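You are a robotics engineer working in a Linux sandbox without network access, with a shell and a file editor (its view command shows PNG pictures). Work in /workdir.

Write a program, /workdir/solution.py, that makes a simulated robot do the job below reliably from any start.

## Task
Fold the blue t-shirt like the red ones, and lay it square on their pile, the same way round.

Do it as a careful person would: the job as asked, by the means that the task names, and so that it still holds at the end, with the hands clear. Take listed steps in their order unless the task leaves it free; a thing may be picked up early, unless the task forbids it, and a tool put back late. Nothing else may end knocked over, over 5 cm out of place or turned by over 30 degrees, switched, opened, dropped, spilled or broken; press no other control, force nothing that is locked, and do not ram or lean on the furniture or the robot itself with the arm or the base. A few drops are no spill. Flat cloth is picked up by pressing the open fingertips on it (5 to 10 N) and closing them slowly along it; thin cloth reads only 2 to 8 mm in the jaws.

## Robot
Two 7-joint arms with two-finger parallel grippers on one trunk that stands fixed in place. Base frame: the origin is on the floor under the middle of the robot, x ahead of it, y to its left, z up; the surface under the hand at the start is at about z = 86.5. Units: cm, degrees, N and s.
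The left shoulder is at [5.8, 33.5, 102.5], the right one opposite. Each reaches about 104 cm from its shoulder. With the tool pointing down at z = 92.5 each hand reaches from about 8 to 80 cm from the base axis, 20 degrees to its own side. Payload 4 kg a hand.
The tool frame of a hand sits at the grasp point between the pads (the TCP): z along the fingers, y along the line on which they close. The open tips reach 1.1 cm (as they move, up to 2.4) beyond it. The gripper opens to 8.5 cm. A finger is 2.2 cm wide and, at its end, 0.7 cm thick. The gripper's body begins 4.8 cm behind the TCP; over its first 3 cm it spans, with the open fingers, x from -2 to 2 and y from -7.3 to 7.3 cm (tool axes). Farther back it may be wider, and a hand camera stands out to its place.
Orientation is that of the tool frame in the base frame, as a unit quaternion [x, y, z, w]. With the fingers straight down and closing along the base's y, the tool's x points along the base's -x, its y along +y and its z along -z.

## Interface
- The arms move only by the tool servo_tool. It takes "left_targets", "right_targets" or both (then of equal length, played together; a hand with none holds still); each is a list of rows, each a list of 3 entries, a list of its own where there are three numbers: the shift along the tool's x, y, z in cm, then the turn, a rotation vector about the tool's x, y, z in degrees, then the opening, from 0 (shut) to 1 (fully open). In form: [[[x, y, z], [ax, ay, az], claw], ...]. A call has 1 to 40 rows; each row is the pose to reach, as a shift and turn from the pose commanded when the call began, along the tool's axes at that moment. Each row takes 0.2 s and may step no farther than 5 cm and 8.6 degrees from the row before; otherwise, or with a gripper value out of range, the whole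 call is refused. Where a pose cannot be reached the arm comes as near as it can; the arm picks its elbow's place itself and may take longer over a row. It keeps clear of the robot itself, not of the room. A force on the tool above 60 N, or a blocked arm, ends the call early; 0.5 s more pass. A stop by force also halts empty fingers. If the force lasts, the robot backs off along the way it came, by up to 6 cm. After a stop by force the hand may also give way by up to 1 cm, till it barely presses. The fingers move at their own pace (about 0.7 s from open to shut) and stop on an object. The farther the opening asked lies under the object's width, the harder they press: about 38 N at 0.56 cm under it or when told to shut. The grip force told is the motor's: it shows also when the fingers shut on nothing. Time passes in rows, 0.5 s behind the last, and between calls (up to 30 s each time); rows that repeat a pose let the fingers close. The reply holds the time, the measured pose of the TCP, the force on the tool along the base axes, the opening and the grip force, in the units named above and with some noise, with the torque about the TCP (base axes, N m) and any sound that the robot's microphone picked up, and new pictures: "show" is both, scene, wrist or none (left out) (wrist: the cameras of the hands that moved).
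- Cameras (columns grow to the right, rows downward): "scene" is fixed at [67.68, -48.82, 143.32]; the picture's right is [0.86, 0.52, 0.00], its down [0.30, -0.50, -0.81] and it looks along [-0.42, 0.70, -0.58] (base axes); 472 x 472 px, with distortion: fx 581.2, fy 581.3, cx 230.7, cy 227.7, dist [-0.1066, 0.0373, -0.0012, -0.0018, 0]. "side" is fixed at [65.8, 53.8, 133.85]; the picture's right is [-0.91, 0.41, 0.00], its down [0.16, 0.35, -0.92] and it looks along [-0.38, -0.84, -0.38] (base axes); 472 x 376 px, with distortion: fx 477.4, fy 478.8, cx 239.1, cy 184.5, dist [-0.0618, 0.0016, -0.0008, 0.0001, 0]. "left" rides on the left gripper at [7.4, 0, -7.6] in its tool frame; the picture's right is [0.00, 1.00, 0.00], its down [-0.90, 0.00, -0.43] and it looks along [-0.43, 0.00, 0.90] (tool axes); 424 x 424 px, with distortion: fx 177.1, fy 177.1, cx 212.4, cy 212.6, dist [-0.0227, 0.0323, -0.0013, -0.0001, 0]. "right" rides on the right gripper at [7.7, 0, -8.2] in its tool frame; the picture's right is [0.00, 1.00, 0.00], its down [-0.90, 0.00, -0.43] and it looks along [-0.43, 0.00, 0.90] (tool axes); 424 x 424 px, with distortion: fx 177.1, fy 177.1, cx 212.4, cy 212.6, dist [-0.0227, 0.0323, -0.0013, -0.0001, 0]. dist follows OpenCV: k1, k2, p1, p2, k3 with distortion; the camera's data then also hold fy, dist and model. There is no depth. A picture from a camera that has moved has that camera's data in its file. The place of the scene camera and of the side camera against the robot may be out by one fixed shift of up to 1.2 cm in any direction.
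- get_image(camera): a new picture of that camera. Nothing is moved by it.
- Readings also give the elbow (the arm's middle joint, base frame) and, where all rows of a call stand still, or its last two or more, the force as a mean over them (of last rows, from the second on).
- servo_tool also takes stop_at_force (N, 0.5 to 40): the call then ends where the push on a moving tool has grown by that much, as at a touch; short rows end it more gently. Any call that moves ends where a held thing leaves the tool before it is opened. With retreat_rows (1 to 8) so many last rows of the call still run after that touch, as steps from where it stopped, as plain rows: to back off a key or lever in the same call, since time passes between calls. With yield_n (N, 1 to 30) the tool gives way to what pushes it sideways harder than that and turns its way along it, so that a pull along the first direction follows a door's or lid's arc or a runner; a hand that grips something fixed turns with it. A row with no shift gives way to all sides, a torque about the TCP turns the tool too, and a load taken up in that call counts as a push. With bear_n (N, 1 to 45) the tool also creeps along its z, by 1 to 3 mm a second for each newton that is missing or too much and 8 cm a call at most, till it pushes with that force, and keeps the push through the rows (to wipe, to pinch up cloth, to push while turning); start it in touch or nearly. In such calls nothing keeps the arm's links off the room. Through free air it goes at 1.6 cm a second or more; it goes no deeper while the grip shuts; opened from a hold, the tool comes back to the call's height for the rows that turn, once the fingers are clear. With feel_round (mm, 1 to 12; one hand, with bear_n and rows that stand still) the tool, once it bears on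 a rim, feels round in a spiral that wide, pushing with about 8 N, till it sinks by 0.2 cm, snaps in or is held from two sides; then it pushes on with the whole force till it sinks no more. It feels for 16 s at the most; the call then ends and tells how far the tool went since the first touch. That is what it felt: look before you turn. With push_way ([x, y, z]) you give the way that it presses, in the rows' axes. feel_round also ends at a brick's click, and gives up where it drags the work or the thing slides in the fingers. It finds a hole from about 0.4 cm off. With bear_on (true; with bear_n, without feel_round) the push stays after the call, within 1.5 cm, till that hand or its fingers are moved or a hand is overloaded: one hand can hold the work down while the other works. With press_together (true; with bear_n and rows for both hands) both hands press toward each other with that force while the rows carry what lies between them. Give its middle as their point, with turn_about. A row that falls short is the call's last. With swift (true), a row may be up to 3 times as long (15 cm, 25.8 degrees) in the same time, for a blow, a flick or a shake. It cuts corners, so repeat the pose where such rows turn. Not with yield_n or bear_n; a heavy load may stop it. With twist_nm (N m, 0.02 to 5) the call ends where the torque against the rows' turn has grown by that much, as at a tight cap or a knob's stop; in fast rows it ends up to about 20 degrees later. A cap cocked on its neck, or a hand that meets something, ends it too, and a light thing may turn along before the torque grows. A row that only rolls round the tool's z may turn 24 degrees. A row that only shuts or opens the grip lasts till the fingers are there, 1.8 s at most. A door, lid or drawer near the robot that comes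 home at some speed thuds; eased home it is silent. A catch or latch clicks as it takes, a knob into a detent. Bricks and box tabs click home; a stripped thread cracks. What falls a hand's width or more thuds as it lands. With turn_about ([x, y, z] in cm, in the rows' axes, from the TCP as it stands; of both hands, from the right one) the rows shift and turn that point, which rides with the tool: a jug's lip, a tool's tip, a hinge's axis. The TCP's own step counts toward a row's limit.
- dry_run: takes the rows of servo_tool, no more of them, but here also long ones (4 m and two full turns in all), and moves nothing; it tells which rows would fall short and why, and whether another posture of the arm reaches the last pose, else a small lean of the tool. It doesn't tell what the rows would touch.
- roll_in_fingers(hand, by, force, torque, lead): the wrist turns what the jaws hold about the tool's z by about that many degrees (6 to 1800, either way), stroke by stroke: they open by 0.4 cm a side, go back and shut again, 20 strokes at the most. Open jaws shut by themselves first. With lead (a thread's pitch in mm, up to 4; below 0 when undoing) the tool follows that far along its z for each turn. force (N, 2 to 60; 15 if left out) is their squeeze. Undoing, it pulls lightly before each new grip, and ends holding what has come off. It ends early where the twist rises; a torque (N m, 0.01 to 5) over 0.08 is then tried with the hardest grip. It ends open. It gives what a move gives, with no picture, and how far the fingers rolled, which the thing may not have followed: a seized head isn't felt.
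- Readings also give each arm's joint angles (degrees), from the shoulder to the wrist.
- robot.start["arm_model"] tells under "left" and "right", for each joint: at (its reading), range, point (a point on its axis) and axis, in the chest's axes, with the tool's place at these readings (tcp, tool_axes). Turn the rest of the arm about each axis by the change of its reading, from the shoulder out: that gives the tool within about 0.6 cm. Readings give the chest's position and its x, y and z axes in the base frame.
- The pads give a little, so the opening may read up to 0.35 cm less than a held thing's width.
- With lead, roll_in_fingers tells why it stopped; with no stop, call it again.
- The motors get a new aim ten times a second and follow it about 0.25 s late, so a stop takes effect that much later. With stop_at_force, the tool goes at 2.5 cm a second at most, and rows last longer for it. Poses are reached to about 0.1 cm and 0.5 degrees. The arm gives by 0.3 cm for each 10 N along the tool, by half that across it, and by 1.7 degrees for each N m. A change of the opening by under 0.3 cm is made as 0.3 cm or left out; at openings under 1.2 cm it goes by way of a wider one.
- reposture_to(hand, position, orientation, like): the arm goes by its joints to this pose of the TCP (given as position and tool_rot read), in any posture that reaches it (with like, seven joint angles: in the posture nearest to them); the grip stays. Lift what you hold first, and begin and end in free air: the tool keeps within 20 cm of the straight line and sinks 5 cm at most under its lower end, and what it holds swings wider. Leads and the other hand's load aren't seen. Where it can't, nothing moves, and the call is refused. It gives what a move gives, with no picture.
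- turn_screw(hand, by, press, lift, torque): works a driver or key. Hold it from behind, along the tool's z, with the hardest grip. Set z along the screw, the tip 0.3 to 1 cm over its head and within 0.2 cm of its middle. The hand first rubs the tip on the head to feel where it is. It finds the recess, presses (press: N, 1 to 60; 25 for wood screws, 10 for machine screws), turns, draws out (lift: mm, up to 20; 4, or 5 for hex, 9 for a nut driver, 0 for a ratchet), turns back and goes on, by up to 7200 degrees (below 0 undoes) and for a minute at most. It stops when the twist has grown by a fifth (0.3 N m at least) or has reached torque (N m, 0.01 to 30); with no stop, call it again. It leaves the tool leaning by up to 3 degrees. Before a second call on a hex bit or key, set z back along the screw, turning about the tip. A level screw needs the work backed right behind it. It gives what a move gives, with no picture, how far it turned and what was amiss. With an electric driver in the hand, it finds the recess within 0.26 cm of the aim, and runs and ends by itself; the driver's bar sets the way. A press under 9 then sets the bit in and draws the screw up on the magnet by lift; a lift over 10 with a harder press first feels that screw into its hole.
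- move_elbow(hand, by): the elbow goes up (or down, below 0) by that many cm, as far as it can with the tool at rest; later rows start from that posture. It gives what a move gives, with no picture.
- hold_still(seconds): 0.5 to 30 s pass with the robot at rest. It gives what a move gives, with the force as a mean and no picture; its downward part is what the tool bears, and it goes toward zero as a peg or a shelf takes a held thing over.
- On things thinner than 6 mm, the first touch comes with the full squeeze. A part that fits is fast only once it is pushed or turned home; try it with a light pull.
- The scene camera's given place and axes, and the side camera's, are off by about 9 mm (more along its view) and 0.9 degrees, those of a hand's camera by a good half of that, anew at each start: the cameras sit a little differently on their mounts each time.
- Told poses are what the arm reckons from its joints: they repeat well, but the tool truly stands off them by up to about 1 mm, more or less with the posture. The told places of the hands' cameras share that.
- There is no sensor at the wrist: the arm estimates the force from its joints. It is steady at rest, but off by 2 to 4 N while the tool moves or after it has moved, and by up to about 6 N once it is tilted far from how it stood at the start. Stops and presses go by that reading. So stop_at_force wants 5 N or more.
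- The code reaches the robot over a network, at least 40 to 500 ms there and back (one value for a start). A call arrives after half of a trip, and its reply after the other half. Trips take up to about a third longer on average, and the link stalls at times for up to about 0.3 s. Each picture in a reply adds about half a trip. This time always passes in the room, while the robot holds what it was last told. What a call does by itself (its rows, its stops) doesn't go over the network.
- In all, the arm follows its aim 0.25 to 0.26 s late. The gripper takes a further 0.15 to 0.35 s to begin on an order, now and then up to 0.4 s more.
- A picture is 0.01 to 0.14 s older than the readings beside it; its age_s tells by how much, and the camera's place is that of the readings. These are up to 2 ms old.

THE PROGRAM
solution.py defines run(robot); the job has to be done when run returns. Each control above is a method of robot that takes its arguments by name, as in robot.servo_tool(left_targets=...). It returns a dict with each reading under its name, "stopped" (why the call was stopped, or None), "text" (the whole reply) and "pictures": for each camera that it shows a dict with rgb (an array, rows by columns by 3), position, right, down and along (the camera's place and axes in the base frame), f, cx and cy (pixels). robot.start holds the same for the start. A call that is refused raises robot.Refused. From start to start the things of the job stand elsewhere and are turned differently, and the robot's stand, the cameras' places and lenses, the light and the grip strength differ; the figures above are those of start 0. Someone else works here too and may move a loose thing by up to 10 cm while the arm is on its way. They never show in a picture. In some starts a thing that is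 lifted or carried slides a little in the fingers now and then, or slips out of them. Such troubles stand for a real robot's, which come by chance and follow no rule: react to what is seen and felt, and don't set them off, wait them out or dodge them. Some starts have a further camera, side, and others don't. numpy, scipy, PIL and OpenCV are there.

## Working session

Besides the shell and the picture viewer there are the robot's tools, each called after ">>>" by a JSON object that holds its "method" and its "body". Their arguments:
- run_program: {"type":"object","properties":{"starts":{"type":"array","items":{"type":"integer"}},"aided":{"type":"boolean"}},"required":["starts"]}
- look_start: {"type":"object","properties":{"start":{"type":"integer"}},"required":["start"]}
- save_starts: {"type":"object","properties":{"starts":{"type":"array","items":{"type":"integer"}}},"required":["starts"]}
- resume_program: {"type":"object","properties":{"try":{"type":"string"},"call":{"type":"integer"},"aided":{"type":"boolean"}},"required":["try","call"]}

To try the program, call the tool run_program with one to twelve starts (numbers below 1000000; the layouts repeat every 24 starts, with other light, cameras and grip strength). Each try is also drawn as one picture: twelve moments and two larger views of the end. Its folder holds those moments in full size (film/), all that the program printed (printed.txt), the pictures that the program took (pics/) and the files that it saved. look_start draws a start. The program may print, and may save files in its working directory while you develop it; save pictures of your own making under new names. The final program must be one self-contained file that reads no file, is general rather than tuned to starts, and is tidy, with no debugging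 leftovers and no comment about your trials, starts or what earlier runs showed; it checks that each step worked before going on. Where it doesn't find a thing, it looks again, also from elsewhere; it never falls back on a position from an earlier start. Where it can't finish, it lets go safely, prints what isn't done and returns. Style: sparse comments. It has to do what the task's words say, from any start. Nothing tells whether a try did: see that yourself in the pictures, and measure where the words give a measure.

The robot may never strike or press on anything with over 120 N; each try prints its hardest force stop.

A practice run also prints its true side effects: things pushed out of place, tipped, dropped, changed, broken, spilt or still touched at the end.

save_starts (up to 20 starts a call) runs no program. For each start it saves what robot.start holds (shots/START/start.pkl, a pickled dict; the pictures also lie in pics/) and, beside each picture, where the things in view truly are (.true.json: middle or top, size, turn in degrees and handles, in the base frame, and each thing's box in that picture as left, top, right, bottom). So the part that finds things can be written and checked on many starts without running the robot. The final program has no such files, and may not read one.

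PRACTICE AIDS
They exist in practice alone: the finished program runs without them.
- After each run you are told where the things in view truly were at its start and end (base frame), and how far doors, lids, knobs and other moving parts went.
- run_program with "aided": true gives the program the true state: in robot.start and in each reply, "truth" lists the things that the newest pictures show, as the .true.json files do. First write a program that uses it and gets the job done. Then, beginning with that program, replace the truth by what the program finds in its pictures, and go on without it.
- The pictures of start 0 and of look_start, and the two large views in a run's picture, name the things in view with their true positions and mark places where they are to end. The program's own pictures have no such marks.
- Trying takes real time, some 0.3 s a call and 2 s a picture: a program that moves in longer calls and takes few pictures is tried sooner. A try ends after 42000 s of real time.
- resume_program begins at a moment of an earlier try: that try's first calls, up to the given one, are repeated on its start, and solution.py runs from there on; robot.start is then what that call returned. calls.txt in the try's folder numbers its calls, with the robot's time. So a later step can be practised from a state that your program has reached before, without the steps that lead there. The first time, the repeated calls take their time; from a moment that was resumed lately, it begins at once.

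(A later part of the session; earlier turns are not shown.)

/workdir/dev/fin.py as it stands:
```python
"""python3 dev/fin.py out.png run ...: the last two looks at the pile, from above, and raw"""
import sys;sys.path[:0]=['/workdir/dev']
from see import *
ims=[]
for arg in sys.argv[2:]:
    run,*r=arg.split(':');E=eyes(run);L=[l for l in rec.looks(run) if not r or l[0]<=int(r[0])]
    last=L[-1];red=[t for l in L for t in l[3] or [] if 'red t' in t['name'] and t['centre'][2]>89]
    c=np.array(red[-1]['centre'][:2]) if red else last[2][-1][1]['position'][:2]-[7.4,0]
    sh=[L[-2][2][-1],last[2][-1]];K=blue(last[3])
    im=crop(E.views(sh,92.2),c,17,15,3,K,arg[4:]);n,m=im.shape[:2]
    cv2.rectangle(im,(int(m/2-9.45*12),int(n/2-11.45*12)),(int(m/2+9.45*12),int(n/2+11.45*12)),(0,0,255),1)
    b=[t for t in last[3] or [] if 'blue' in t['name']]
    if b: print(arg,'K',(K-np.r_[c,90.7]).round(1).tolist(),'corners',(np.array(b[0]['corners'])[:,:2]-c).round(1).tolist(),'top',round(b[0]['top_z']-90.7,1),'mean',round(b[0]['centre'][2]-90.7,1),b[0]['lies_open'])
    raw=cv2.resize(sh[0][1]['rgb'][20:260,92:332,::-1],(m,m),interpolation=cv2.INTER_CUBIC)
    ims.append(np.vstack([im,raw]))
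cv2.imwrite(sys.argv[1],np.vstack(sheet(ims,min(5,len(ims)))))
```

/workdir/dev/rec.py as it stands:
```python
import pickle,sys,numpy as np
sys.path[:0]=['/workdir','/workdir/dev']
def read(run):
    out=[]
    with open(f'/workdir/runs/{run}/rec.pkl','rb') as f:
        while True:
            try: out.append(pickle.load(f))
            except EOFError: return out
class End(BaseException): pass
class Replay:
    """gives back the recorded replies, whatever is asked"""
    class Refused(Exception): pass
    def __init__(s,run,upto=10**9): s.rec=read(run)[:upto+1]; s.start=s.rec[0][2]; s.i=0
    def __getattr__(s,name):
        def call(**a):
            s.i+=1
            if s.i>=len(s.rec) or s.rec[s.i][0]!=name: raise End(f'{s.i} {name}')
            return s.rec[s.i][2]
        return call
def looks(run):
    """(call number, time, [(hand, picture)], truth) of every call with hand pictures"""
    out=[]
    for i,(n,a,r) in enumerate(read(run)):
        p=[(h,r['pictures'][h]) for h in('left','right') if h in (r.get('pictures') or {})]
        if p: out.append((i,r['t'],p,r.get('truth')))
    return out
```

```bash
cd /workdir; sed -n 600,840p final.py; cat dev/tail.py
```

```text
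    def home(self, h):
        """A pose with the hand camera outward, where it stays clear of the table when the tool leans to reach."""
        tip = vec(40, 22 * SIDE[h], 118)
        return self.pose(h, tip, heading(tip - SHOULDER[h]), 1.0)

    def retire(self):
        """Takes the hands home one at a time, so that each can make way for the other."""
        for h in 2 * HANDS:
            if norm(self.tip(h) - self.home(h)[0]) > 2:
                with contextlib.suppress(Mishap):
                    rise = max(TABLE + 20 - self.tip(h)[2], 0)
                    self.move({h: [self.shifted(h, vec(0, 2 * SIDE[h], rise), BITE), self.home(h)]})
        for h in HANDS:
            if self.tip(h)[2] > TABLE + 12:
                with contextlib.suppress(self.robot.Refused):
                    self.reposture(h, *self.home(h)[:2])

    def untwist(self):
        """Undoes the roll that the upper arms gather from move to move; it would swing the elbows out."""
        for h in HANDS:
            if abs(self.state[h + "_joint angles"][2]) > 20 and self.tip(h)[2] > TABLE + 20 and not self.holds(h):
                with contextlib.suppress(self.robot.Refused):
                    self.reposture(h, self.tip(h), self.axes(h))

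    def pinch(self, spots, idle=None, bound=None, claw=BITE, thick=0.0):
        """Pinches up cloth at {hand: (point on the surface, closing heading)} while the idle hand goes to its pose.

        A hand that gets nothing, or less than the thickness wanted, tries once more, deeper."""
        self.untwist()
        ways, goals = {h: [self.cleared(h), pose] for h, pose in (idle or {}).items()}, {}
        for h, (point, closing) in spots.items():
            other = next((spots[k][0] for k in spots if k != h), None)
            cost, self.yaw[h], axes = self.grip(h, point, closing, other, bound and bound[h])
            if cost > 80:
                raise Mishap("the cloth is out of reach there")
            goals[h] = point + 1.1 * abs(axes[2, 0]) * UP, axes
            above = self.pose(h, point + 11 * UP, self.yaw[h], claw, yaw_and_lean(axes)[1], other)
            ways[h] = [self.cleared(h), above, (goals[h][0] + 2.5 * UP, axes, claw)]
        self.move(ways)
        for depth in (0.0, 0.25):
            empty = [h for h in spots if not self.holds(h) or self.state[h + "_opening"] < thick]
            if depth and empty:
                self.move({h: [(goals[h][0] + UP, goals[h][1], claw)] * 5 for h in empty})
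            if empty:
                self.play({h: self.closing_rows(goals[h][0] - depth * UP, goals[h][1], claw) for h in empty})
        if not all(self.holds(h) for h in spots):
            raise Mishap("the fingers shut on nothing")

    @staticmethod
    def closing_rows(tip, axes, claw):
        # The slight rocking keeps the rows short, so the fingers close at an even, slow pace.
        heights = (1.2, 0.4, 0.1, -0.13, -0.08, -0.03, 0, 0, 0, 0, 0, 0)
        shares = (1, 1, 1, 1, 0.8, 0.6, 0.4, 0.2, 0, 0, 0, 0)
        return [(tip + z * UP + 0.15 * (i % 2) * axes[:, 0], axes, claw * share)
                for i, (z, share) in enumerate(zip(heights, shares))]

    def carry(self, paths, turn=0.0, leans=None, **options):
        """Takes held cloth along {hand: [fingertip places]}, the wrists turning with it."""
        ways = {}
        for h, path in paths.items():
            other = next((paths[k] for k in paths if k != h), [None] * len(path))
            self.yaw[h] += turn
            wanted = leans[h] if leans else [UPRIGHT] * len(path)
            ways[h] = [self.pose(h, p, self.yaw[h], 0.0, lean, q) for p, q, lean in zip(path, other, wanted)]
        self.move(ways, **options)
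        if not all(self.holds(h) for h in paths):
            raise Mishap("the cloth slipped out of the fingers")

    def release(self, wipes, claw=BITE):
        """Opens the hands and draws each off along its level wipe, then up."""
        ways = {}
        for h, wipe in wipes.items():
            ways[h] = [self.shifted(h, at(u * wipe, z), claw)
                       for u, z in ((0, 0), (0.02, 0), (0.2, 0), (0.45, 0), (0.7, 0), (1, 0.5), (1, 4), (1, 12))]
        self.move(ways)

    def back_off(self, hands, claw=0.35):
        """Opens the hands and draws each back along its fingers, then up."""
        self.move({h: [self.shifted(h, z * UP - back * self.axes(h)[:, 2], claw)
                       for back, z in ((0, 0), (0, 0), (0.2, 0), (3, 1), (3, 9))] for h in hands})


# ---------------------------------------------------------------- the job

AHEAD, LEFT = vec(1, 0), vec(0, 1)
TIME_LIMIT = 1200.0
TUNE = {"tilt": 35.0, "lift": 1.8, "hem_tilt": 40.0, "inset": 2.5, "hands": 1, "slack": 7.0, "miss": (0, 0)}


class Job:
    def __init__(self, robot):
        self.rig, self.eyes = Rig(robot), Eyes()
        self.near = self.far = self.left_edge = self.middle = self.pile = self.pile_top = None

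    def note(self, text):
        print(f"{self.rig.state['t']:6.1f} s  {text}")

    # ---- looking

    def photograph(self, tips, yaw=0.0, tilt=15.0, idle=None):
        rig = self.rig
        goals = {h: rig.pose(h, tip, SIDE[h] * yaw, 1.0, tilt * AHEAD) for h, tip in tips.items()} | (idle or {})
        for _ in range(2):
            with self.trying():
                pictures = rig.move({h: [rig.cleared(h), goals[h]] for h in goals}, show="wrist")["pictures"]
                return [(h, pictures[h]) for h in tips]
        raise GiveUp("the hand cameras can't be brought over the table")

    def look_over(self, centre, gap=14.0, height=37.0, yaw=0.0):
        return self.photograph({h: vec(centre[0] - 16, SIDE[h] * max(SIDE[h] * centre[1] + gap, -8), TABLE + height)
                                for h in HANDS}, yaw)

    def aside(self, busy, places):
        """A pose for the other hand, clear of the places where the busy one will go."""
        rig, h = self.rig, HANDS[busy == "left"]
        y = SIDE[h] * np.clip(max(SIDE[h] * p[1] for p in places) + 36, 20, 75)
        return {h: rig.pose(h, vec(39, min(y, self.left_edge + 12), TABLE + 30), 0.0, rig.claw[h])}

    def on_table(self):
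        return (GX > self.near - 6) & (GX < self.far + 6)

    def look(self, height=0.5):
        for shift in (0, -25, -50):
            shots = self.look_over(self.middle + shift * LEFT)
            cloth = Cloth(self.eyes.views(shots, TABLE + height), within=self.on_table())
            if cloth.found:
                return cloth
        raise GiveUp("the blue t-shirt is not to be seen on the table")

    def survey(self):
        rig = self.rig
        shots = [(h, rig.state["pictures"][h]) for h in HANDS]
        self.eyes.learn(dict(shots))
        for h in HANDS:
            rig.reposture(h, *rig.home(h)[:2])
        for centre, gap in ((vec(60, 2), 24), (vec(66, 12), 20), (vec(52, -12), 22)):
            shots += self.look_over(centre, gap, 40)
            self.eyes.learn(dict(shots[-2:]))
            views = self.eyes.views(shots, TABLE)
            cloth = Cloth(views[2:])
            if cloth.found:
                self.near, self.far, _, self.left_edge = find_mat(views, cloth.centre)
                if np.isfinite(self.near + self.far + self.left_edge):
                    break
        else:
            raise GiveUp("the blue t-shirt or the mat under it is not to be seen")
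        rig.wall, rig.flank = self.far + 6.5, self.left_edge + 18
        self.middle = vec((self.near + self.far) / 2, np.clip(0, self.left_edge - 43, self.left_edge - 33))
        for height, yaw in ((27, 70), (21, -60)):
            self.eyes.learn(dict(self.look_over(self.middle + 15 * AHEAD, 22, height, yaw)))
        self.find_pile(shots)

    def look_down_on(self, point):
        """Two pictures by the right hand, from over the near and the far end of a folded shirt."""
        return [shot for dx, tilt in ((-10, 5), (0, -5)) for shot in self.photograph(
            {"right": at(point + dx * AHEAD, TABLE + 24)}, tilt=tilt, idle=self.aside("right", [point]))]

    def height_of(self, shots, cloth):
        """The level at which two pictures of a garment's top agree best."""
        core = morph(cloth.mask, cv2.MORPH_ERODE, 2.0)
        levels, scores = TABLE + np.arange(1, 12.1, 0.5), []
        for z in levels:
            a, b = self.eyes.views(shots, z)
            both = core & a.seen & b.seen
            scores.append(np.corrcoef(a.light[both], b.light[both])[0, 1] if area(both) > 40 else 0.0)
        k = np.clip(np.argmax(scores), 1, len(levels) - 2)
        low, best, high = scores[k - 1:k + 2]
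        return levels[k] + 0.25 * np.clip((low - high) / (low - 2 * best + high - 1e-9), -2, 2)

    def find_pile(self, shots=()):
        within = (GX > self.near - 1) & (GX < self.far) & (GY < self.left_edge - 3)
        guess = self.pile.centre if self.pile else None
        for shift in (-25, -45, None):
            if guess is None:
                red = Cloth(self.eyes.views(shots, TABLE + 3), "red", within)
                guess = red.centre if red.found else None
            for _ in range(0 if guess is None else 3):
                shots = self.look_down_on(guess)
                red = Cloth(self.eyes.views(shots, TABLE + 4), "red", within)
                if not red.found:
                    break
                if norm(red.centre - guess) < 3.5:
                    self.pile_top = self.height_of(shots, red)
                    red = Cloth(self.eyes.views(shots, self.pile_top - 0.5), "red", within)
                    self.pile = Box(red)
                    if red.stripes.any() and (points(red.stripes).mean(0) - red.centre) @ self.pile.up > 0:
                        raise GiveUp("the pile's collars point at the robot, and it can't lay a shirt that way")
                    return
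                guess = red.centre
            if shift:
                shots, guess = self.look_over(self.middle + shift * LEFT), None
        raise GiveUp("the pile of red t-shirts is not to be seen")

    # ---- handling cloth

    def surface(self, p, layers=0.0):
        return at(p, (self.pile_top + 0.6 if self.pile.covers(p, 1.5) else TABLE) + layers)

    def pinch_one(self, point, closing, path, tilt=UPRIGHT):
        """Pinches with the hand that reaches the point, and then the path with that tilt, more easily."""
        rig = self.rig

        def effort(h):
            cost, yaw, _ = rig.grip(h, point, closing)
            off = np.array([rig.lean_for(h, p, yaw, tilt) - tilt for p in path])
            return cost + np.mean((off ** 2).sum(1) / 40 ** 2 + (off @ unit(tilt) / 8) ** 2) + 2 * (SIDE[h] * tilt[1] > 0)
        h = min(HANDS, key=effort)
        rig.pinch({h: (point, closing)}, self.aside(h, [point, *path, path[-1][:2] - 0.4 * tilt]))
        return h

    def drag_out(self, point, inward):
        """Hangs the shirt from one point and lays it out leftward, so that it lies long."""
        rig, x = self.rig, self.middle[0]
        start = max(self.middle[1] - 28, self.pile.centre[1] + self.pile.size[1] / 2 + 12)
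        path = [at(point, TABLE + 22), vec(x - 3, (point[1] + start) / 2, TABLE + 49), vec(x - 3, start, TABLE + 49),
                vec(x, start + 11, TABLE + 42), vec(x, start + 46, TABLE + 6), vec(x, start + 51, TABLE + 1)]
        h = self.pinch_one(self.surface(point), heading(inward), path[2::3])
        rig.carry({h: path}, turn=(90 - rig.yaw[h]) % 180 - 90)
        rig.release({h: 3 * LEFT})

    def stretch_out(self, grips, span, drop, way, thick=0.0):
        """Hangs the shirt taut between two (point, outward) grips and lays it down, moving the given way along x."""
        rig = self.rig
        grips = dict(zip(HANDS, sorted(grips, key=lambda g: -g[0][1])))
        skew = wrap(heading(grips["left"][0] - grips["right"][0]) - 90)
        rig.pinch({h: (self.surface(p), heading(out)) for h, (p, out) in grips.items()}, thick=thick)
        end = self.near + 41 if way > 0 else max(self.near + 6, 33)
        start = max(end - way * (drop + 5), 24)
        line = ((np.clip(start, self.near + 8, self.far - 12), drop + 4), (start, drop + 4),
                (start + 9 * way, drop - 3), (end - 4 * way, 4), (end, 0.8))
        paths = {h: [rig.tip(h) + 10 * UP] + [vec(x, self.middle[1] + SIDE[h] * span / 2, TABLE + z) for x, z in line]
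                 for h in HANDS}
        rig.carry(paths, turn=-skew)
        rig.release({h: vec(2.5 * way, 2.5 * SIDE[h]) for h in HANDS})

    def fold_over(self, starts, ends, layers, lift, tilt):
        """Turns a flap over along an arc, the fingers tipping with it."""
        rig, paths, leans = self.rig, {}, {}
        angles = np.linspace(0, np.pi, 8)[1:]
        for h in starts:


# ---- development only: record every call
import pickle as _pickle, time as _time
TIME_LIMIT = 200.0
_run = run


class _Recorder:
    def __init__(self, robot):
        self._robot, self.Refused, self.start, self._t0 = robot, robot.Refused, robot.start, _time.time()
        self._n = 0
        self._save("start", {}, robot.start)

    def _save(self, name, args, r):
        with open("rec.pkl", "ab") as f:
            _pickle.dump((name, args, dict(r)), f)
        with open("log.txt", "a") as f:
            print(self._n, name, "t", r.get("t"), "real %.0f" % (_time.time() - self._t0), r.get("stopped") or "", *[
                f"| {h[0]} {r[h + '_position']} F{r[h + '_wrist_force']} o{r[h + '_opening']} q{[round(a) for a in r[h + '_joint angles']]}"
                for h in HANDS if h + "_position" in r], "SHORT " + r["text"][-200:].replace("\n", " ") if "short" in r.get("text", "") else "", file=f)
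        self._n += 1

    def __getattr__(self, name):
        def call(**args):
            r = getattr(self._robot, name)(**args)
            self._save(name, args, r)
            return r
        return call


VARIANTS = {58.6: dict(inset=3.5), 40.7: dict(inset=1.5, hands=2, hem_tilt=30.0, miss=(-3.5, 0)), 58.8: dict(inset=3.0, miss=(0, 3))}


def run(robot):
    for t in robot.start.get("truth", []):
        if "blue" in t["name"]:
            TUNE.update(VARIANTS.get(t["centre"][0], {}))
    print(TUNE)
    _run(robot if robot.__class__.__name__ in ("Fake", "Replay") else _Recorder(robot))
```

```bash
cd /workdir; python3 dev/fin.py tmp/f18.png 018_start3 018_start7 018_start5 018_start12 2>&1 | tail -5
```

```text
018_start3 K [[2.0, 6.4, 0.1], [7.5, -2.1, 0.1], [-3.8, -10.0, 0.9], [-2.7, 0.8, 2.8], [10.0, 0.3, 0.2]] corners [[-12.7, 7.1], [-9.9, -9.7], [11.1, -5.2], [7.8, 9.9]] top 5.6 mean 1.9 0.27
018_start7 K [[3.2, 4.1, 2.0], [3.8, 4.6, 0.1], [-5.2, -11.9, -5.1], [1.2, 8.4, 1.3], [12.6, 1.2, -1.6]] corners [[-11.2, 6.0], [-6.3, -13.1], [12.2, -4.3], [8.8, 13.1]] top 5.7 mean 1.2 0.32
018_start5 K [[0.3, 2.2, 0.6], [-0.3, -2.7, 0.7], [-0.1, -5.9, 0.5], [-3.3, 8.4, 1.5], [9.1, 0.9, 0.1]] corners [[-12.9, 8.6], [-12.0, -7.3], [10.6, -3.7], [10.7, 6.2]] top 5.2 mean 1.6 0.27
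018_start12 K [[5.7, 7.8, 0.1], [6.4, -3.1, 1.5], [-1.7, -4.2, 0.8], [-3.6, 7.3, 1.3], [10.4, 1.1, 0.1]] corners [[-11.5, 10.4], [-9.0, -7.4], [10.2, -6.0], [11.4, 6.7]] top 5.0 mean 1.5 0.26
```

View /workdir/tmp/f18.png

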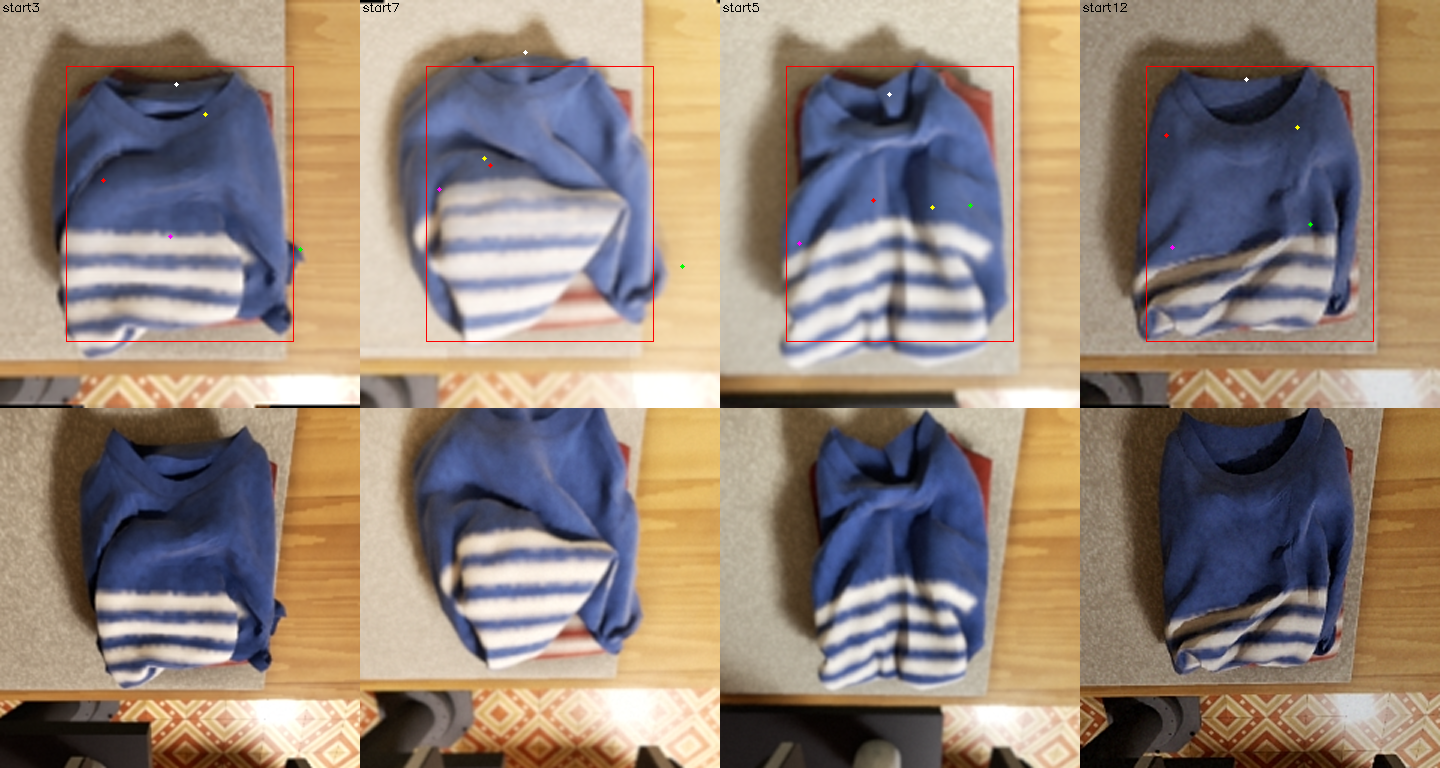

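```bash
cd /workdir; cat dev/see.py; python3 dev/see.py tmp/s18.png 018_start3:105:210 018_start7:100:240 018_start5:95:195 018_start12:90:220 2>&1 | tail -30
```

```text
"""python3 dev/see.py out.png run[:first[:last]] ...  top views of every look; env C columns, S scale, H half size"""
import os,sys;sys.path[:0]=['/workdir','/workdir/dev']
from solution import *
import rec
def rgb_of(views):
    return np.dstack([merged([type('V',(),dict(seen=v.seen,slant=v.slant,c=v.rgb[...,k])) for v in views],'c') for k in (2,1,0)])
def eyes(run):
    f=f'/workdir/runs/{run}/fix.npy';E=Eyes()
    st=[l for l in open(f'/workdir/runs/{run}/solution.py') if l.startswith('STATE = ')]
    if st: E.fix=np.array(eval(st[0][8:])['fix'])
    elif os.path.exists(f): E.fix=np.load(f)
    else:
        for l in rec.looks(run)[:4]: E.learn(dict(l[2]))
        np.save(f,E.fix)
    return E
def blue(truth):
    b=[t for t in truth or [] if 'blue' in t['name']]
    return np.array(b[0]['own_corners']+[b[0]['neck']]) if b else None
def crop(views,c,hx,hy,S,K=None,text='',marks=()):
    im=(255*(np.clip(rgb_of(views),0,255)/255)**0.75).astype(np.uint8)
    im=np.pad(im,((200,200),(200,200),(0,0)));i,j=((c-[10,-100])/CELL).round().astype(int)+200;a,b=int(hx/CELL),int(hy/CELL)
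    im=cv2.resize(im[i-a:i+a,j-b:j+b][::-1,::-1].copy(),None,fx=S,fy=S,interpolation=cv2.INTER_CUBIC)
    px=lambda p:(int((c[1]+hy-p[1])/CELL*S),int((c[0]+hx-p[0])/CELL*S))
    if K is not None:
        for k,col in zip(K,((0,0,255),(0,255,255),(0,255,0),(255,0,255),(255,255,255))): cv2.circle(im,px(k),2,col,-1)
    for p in marks: cv2.drawMarker(im,px(p),(0,128,255),cv2.MARKER_CROSS,7)
    cv2.putText(im,text,(2,11),0,0.4,(0,0,0),1)
    return im
def sheet(ims,C):
    while len(ims)%C: ims.append(ims[0]*0)
    return [np.hstack(ims[i:i+C]) for i in range(0,len(ims),C)]
if __name__=='__main__':
    C=int(os.environ.get('C',7));S=float(os.environ.get('S',1));H=float(os.environ.get('H',28));rows=[]
    for arg in sys.argv[2:]:
        run,*r=arg.split(':');t0=float(r[0]) if r else 40;t1=float(r[1]) if len(r)>1 else 1e9
        E=eyes(run);R=rec.read(run);ims=[]
        for i,t,p,truth in rec.looks(run):
            if not t0<=t<=t1 or (len(p)==1 and not os.environ.get('ONE')): continue
            c=np.mean([q['position'][:2] for _,q in p],0)+[9 if len(p)==2 else 0,0];K=blue(truth)
            marks=[]
            for n,a,rr in R[i+1:]:
                if rr.get('pictures'): break
                for h in HANDS:
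                    tg=a.get(h+'_targets')
                    if tg and len(tg)==12 and tg[0][2]>0 and tg[-1][2]==0: marks.append(np.array(rr[h+'_position'])+TIP*Rotation.from_quat(rr[h+'_tool_rot']).as_matrix()[:,2])
            if K is not None and H<28: c=(K[:,:2].max(0)+K[:,:2].min(0))/2
            ims.append(crop(E.views(p,float(os.environ.get('Z',87.2))),c,H,H*1.1,S,K,f'{run[9:]} #{i} t{t:.0f}',marks))
        rows+=sheet(ims,C) if not os.environ.get('FLOW') else ims
    cv2.imwrite(sys.argv[1],np.vstack(sheet(rows,C) if os.environ.get('FLOW') else rows))
```

View /workdir/tmp/s18.png

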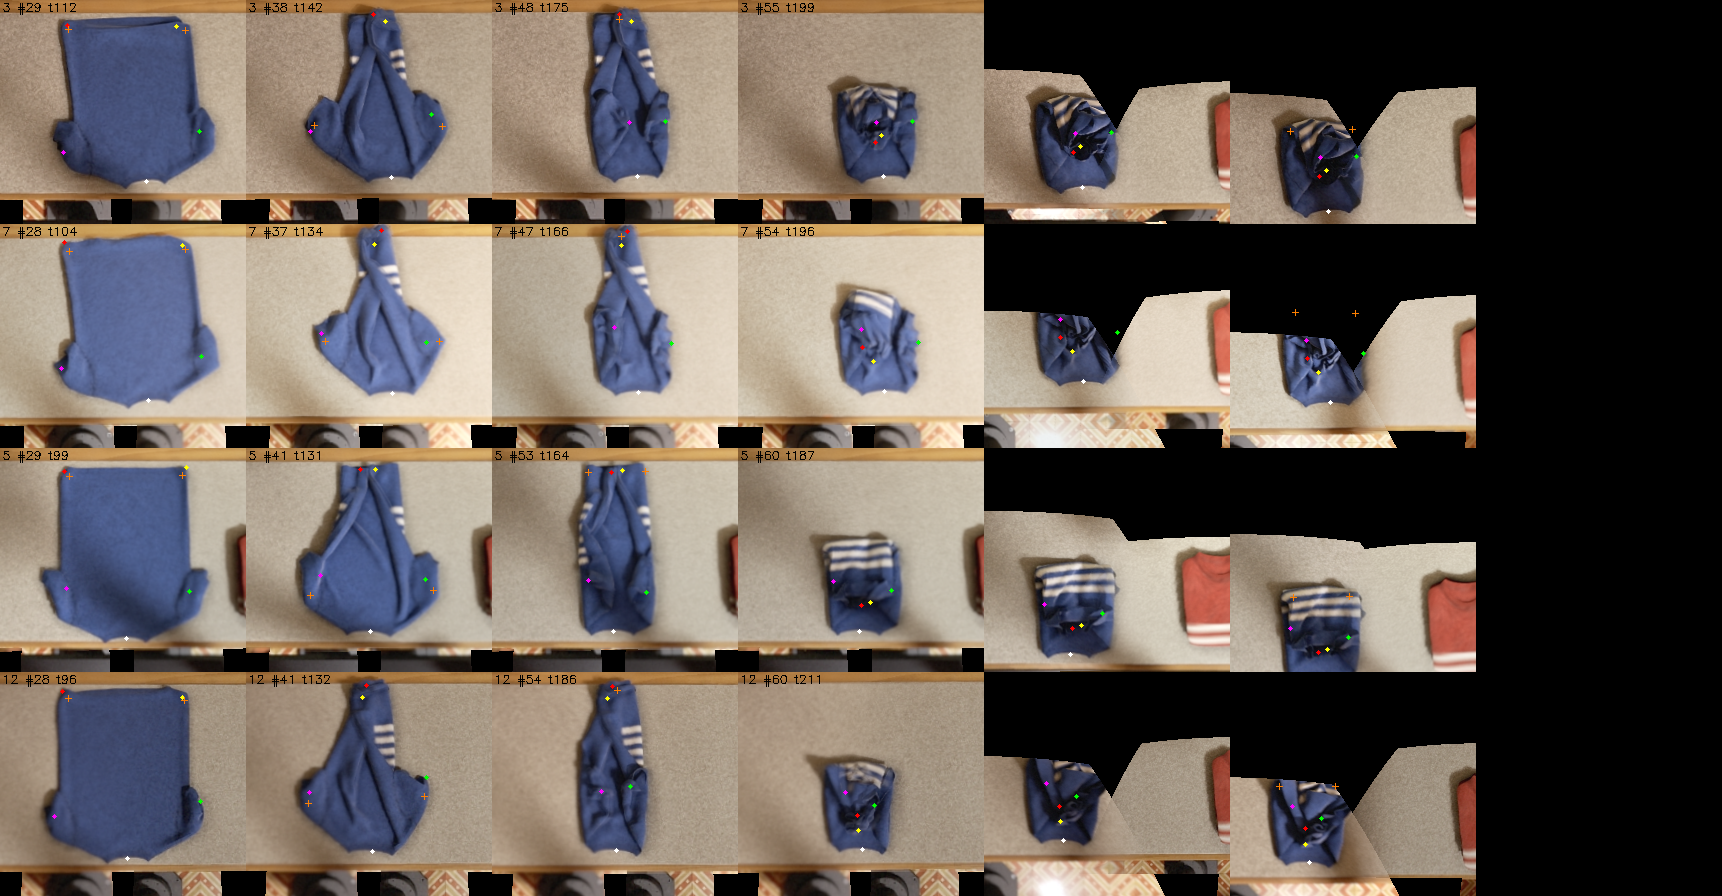

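```bash
cd /workdir; C=4 S=2.2 H=24 python3 dev/see.py tmp/s18.png 018_start5:95:188 018_start3:105:200 2>&1 | tail -30; grep -n "" runs/018_start5/calls.txt | sed -n 58,95p | cut -c1-110
```

```text
58:58 182.5 s servo_tool
59:59 184.6 s servo_tool
60:60 186.7 s servo_tool
61:61 189.1 s servo_tool
62:62 190.8 s servo_tool
63:63 194.4 s reposture_to
64:64 197.9 s servo_tool
65:65 201.4 s servo_tool
66:66 207.1 s servo_tool
67:67 210.6 s servo_tool
68:68 213.8 s servo_tool
69:69 217.2 s servo_tool
70:70 219.6 s servo_tool
71:71 221.9 s reposture_to
72:72 225.6 s servo_tool
73:73 228.6 s servo_tool
74:74 230.3 s servo_tool
75:75 232.8 s servo_tool
76:76 236.8 s servo_tool
77:77 239.1 s servo_tool
78:78 241.1 s reposture_to
79:79 244.2 s reposture_to
80:80 247.6 s servo_tool
81:81 251.2 s servo_tool
82:82 252.8 s servo_tool
83:83 255.3 s servo_tool
84:84 258.4 s servo_tool
85:85 260.1 s servo_tool
86:86 262.0 s reposture_to
87:87 267.7 s servo_tool
88:88 270.7 s servo_tool
89:89 273.0 s servo_tool
90:90 274.8 s reposture_to
91:91 281.0 s servo_tool
92:92 284.1 s servo_tool
93:93 286.4 s servo_tool
```

View /workdir/tmp/s18.png

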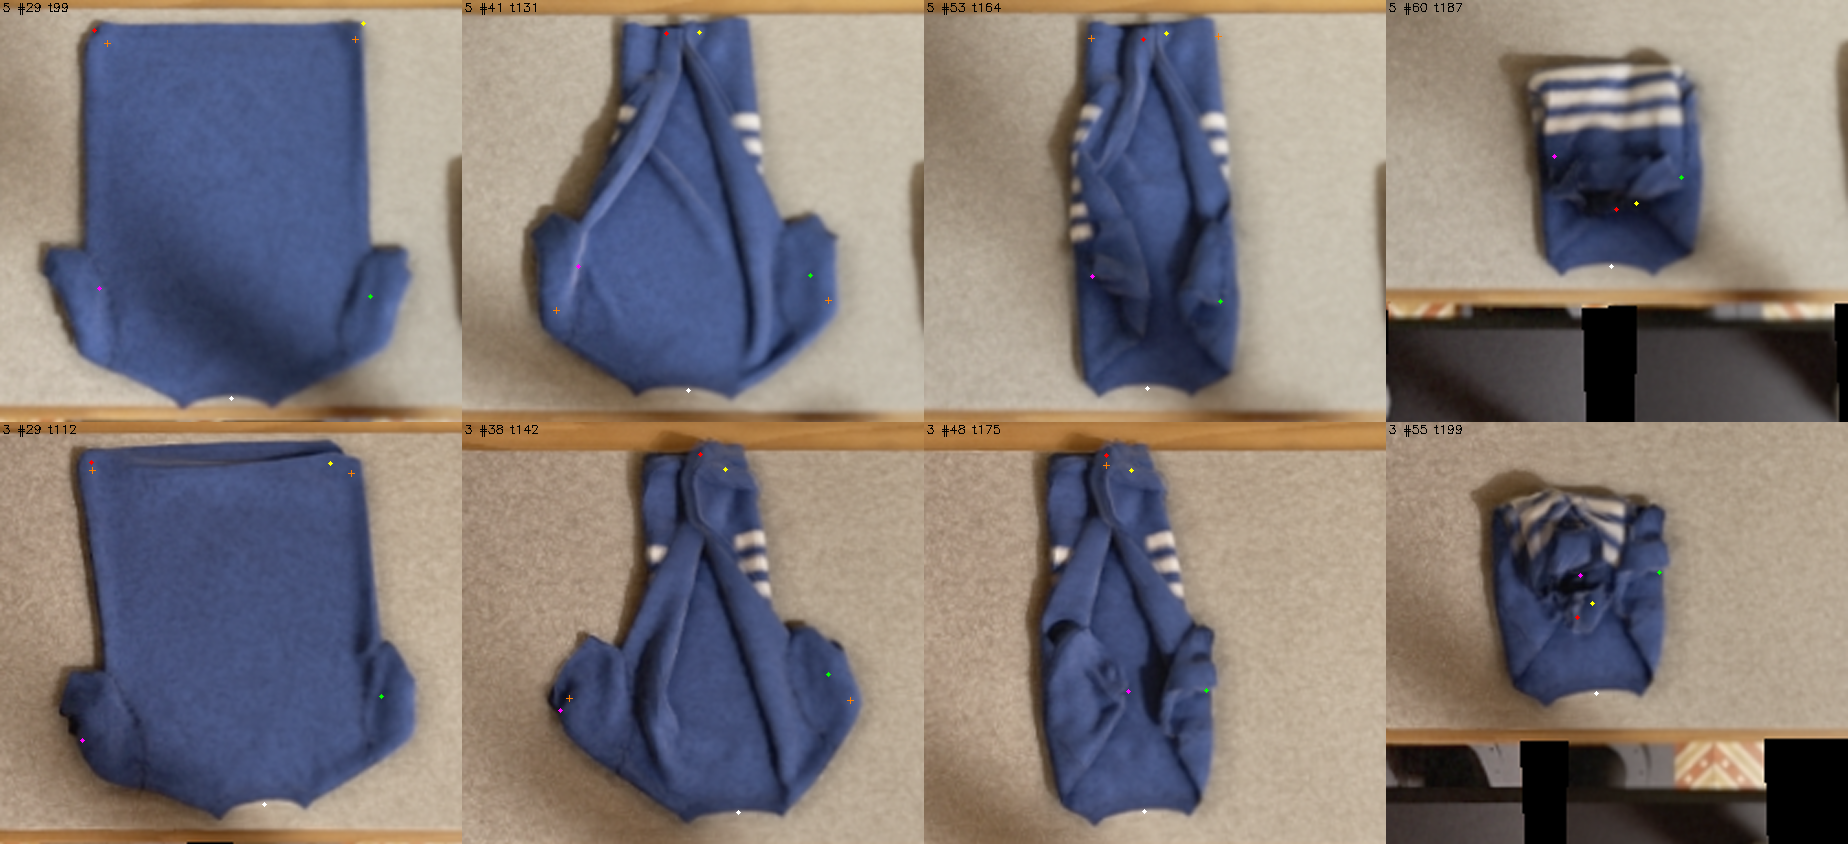

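```bash
cd /workdir; for r in 3 7 12; do grep -n "" runs/018_start$r/printed.txt | grep "on the pile" | head -1 | cut -c1-20; grep -E " (247.0|298.9|261.0|278.6) s" runs/018_start$r/calls.txt; done; python3 dev/fin.py tmp/f18.png 018_start5:70 018_start5:77 018_start12:69 018_start12:79 015_start25 2>&1 | tail -5
```

```text
16: 247.0 s  on the 
68 247.0 s servo_tool
18: 298.9 s  on the 
85 298.9 s servo_tool
16: 261.0 s  on the 
73 261.0 s servo_tool
80 278.6 s servo_tool
018_start5:70 K [[-0.7, 2.0, 0.7], [-1.3, -2.9, 2.0], [-3.8, -5.6, 1.2], [-4.8, 8.7, 1.6], [6.5, 1.2, 0.1]] corners [[-14.6, -7.1], [6.8, -4.2], [6.4, 7.9], [-13.6, 10.7]] top 4.6 mean 1.1 0.27
018_start5:77 K [[0.1, 2.2, 0.6], [-0.4, -2.7, 0.7], [-1.2, -6.0, 0.8], [-3.4, 8.3, 1.6], [8.4, 1.3, 0.1]] corners [[-12.8, -7.2], [8.6, -4.5], [10.1, 6.2], [-13.2, 9.7]] top 4.4 mean 1.4 0.27
018_start12:69 K [[-2.2, 48.5, 2.0], [-6.0, 48.3, -1.2], [0.4, 44.3, -2.6], [3.5, 51.6, -2.0], [-10.7, 47.4, -4.0]] corners [[-12.3, 42.1], [9.0, 39.5], [9.3, 56.6], [-10.0, 54.5]] top 3.3 mean -2.3 0.24
018_start12:79 K [[5.7, 7.8, 0.1], [6.4, -3.1, 1.5], [-1.7, -4.2, 0.8], [-3.6, 7.3, 1.3], [10.4, 1.1, 0.1]] corners [[-10.3, 11.5], [-9.0, -7.4], [10.2, -6.0], [11.4, 6.7]] top 5.2 mean 1.5 0.26
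015_start25 K [[5.4, 4.1, 0.3], [7.0, -8.8, 1.2], [3.8, -4.8, 1.7], [2.1, 2.1, 1.2], [12.1, 0.8, -1.1]] corners [[-9.7, 9.6], [-9.7, -9.1], [12.4, -5.9], [11.4, 8.8]] top 3.7 mean 1.3 0.3
```

View /workdir/tmp/f18.png

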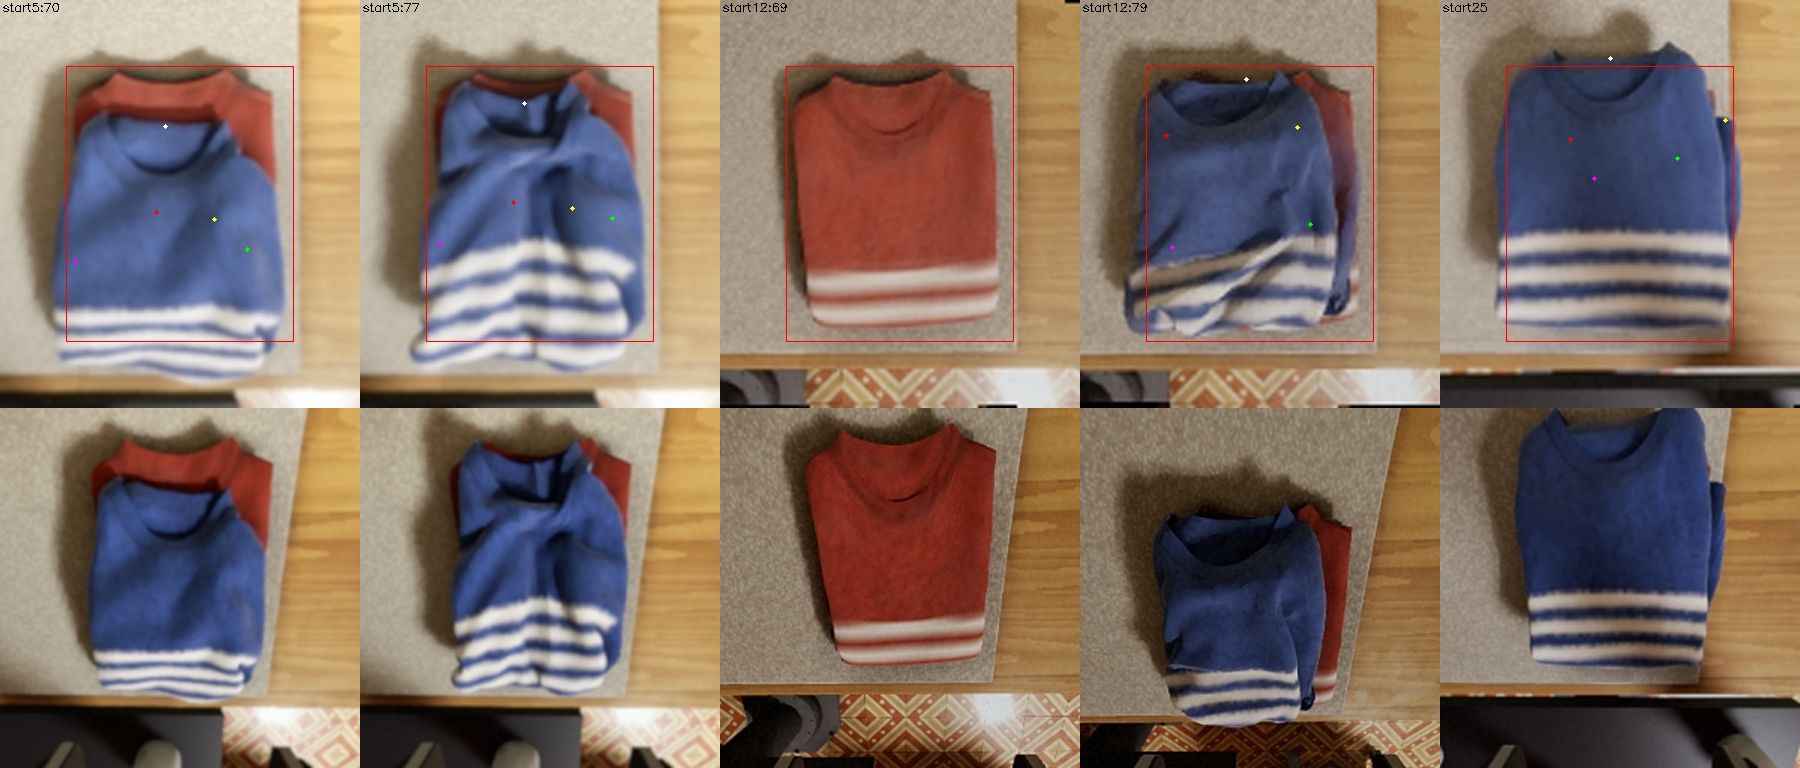

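```bash
cd /workdir; ls runs/018_start12/film runs/015_start25/film | head -40; python3 - <<'E'
import cv2,numpy as np
ims=[]
for r in ['015_start25','018_start12','018_start3','018_start5']:
    im=cv2.imread(f'runs/{r}/film.png');print(im.shape)
    ims.append(im)
E
```

```text
runs/015_start25/film:
00_0s.png
01_22s.png
02_34s.png
03_56s.png
04_71s.png
05_91s.png
06_106s.png
07_129s.png
08_145s.png
09_176s.png
10_198s.png
11_238s.png

runs/018_start12/film:
00_0s.png
01_21s.png
02_41s.png
03_61s.png
04_80s.png
05_101s.png
06_115s.png
07_152s.png
08_183s.png
09_217s.png
10_261s.png
11_291s.png
(1000, 1280, 3)
(1000, 1280, 3)
(1000, 1280, 3)
(1000, 1280, 3)
```

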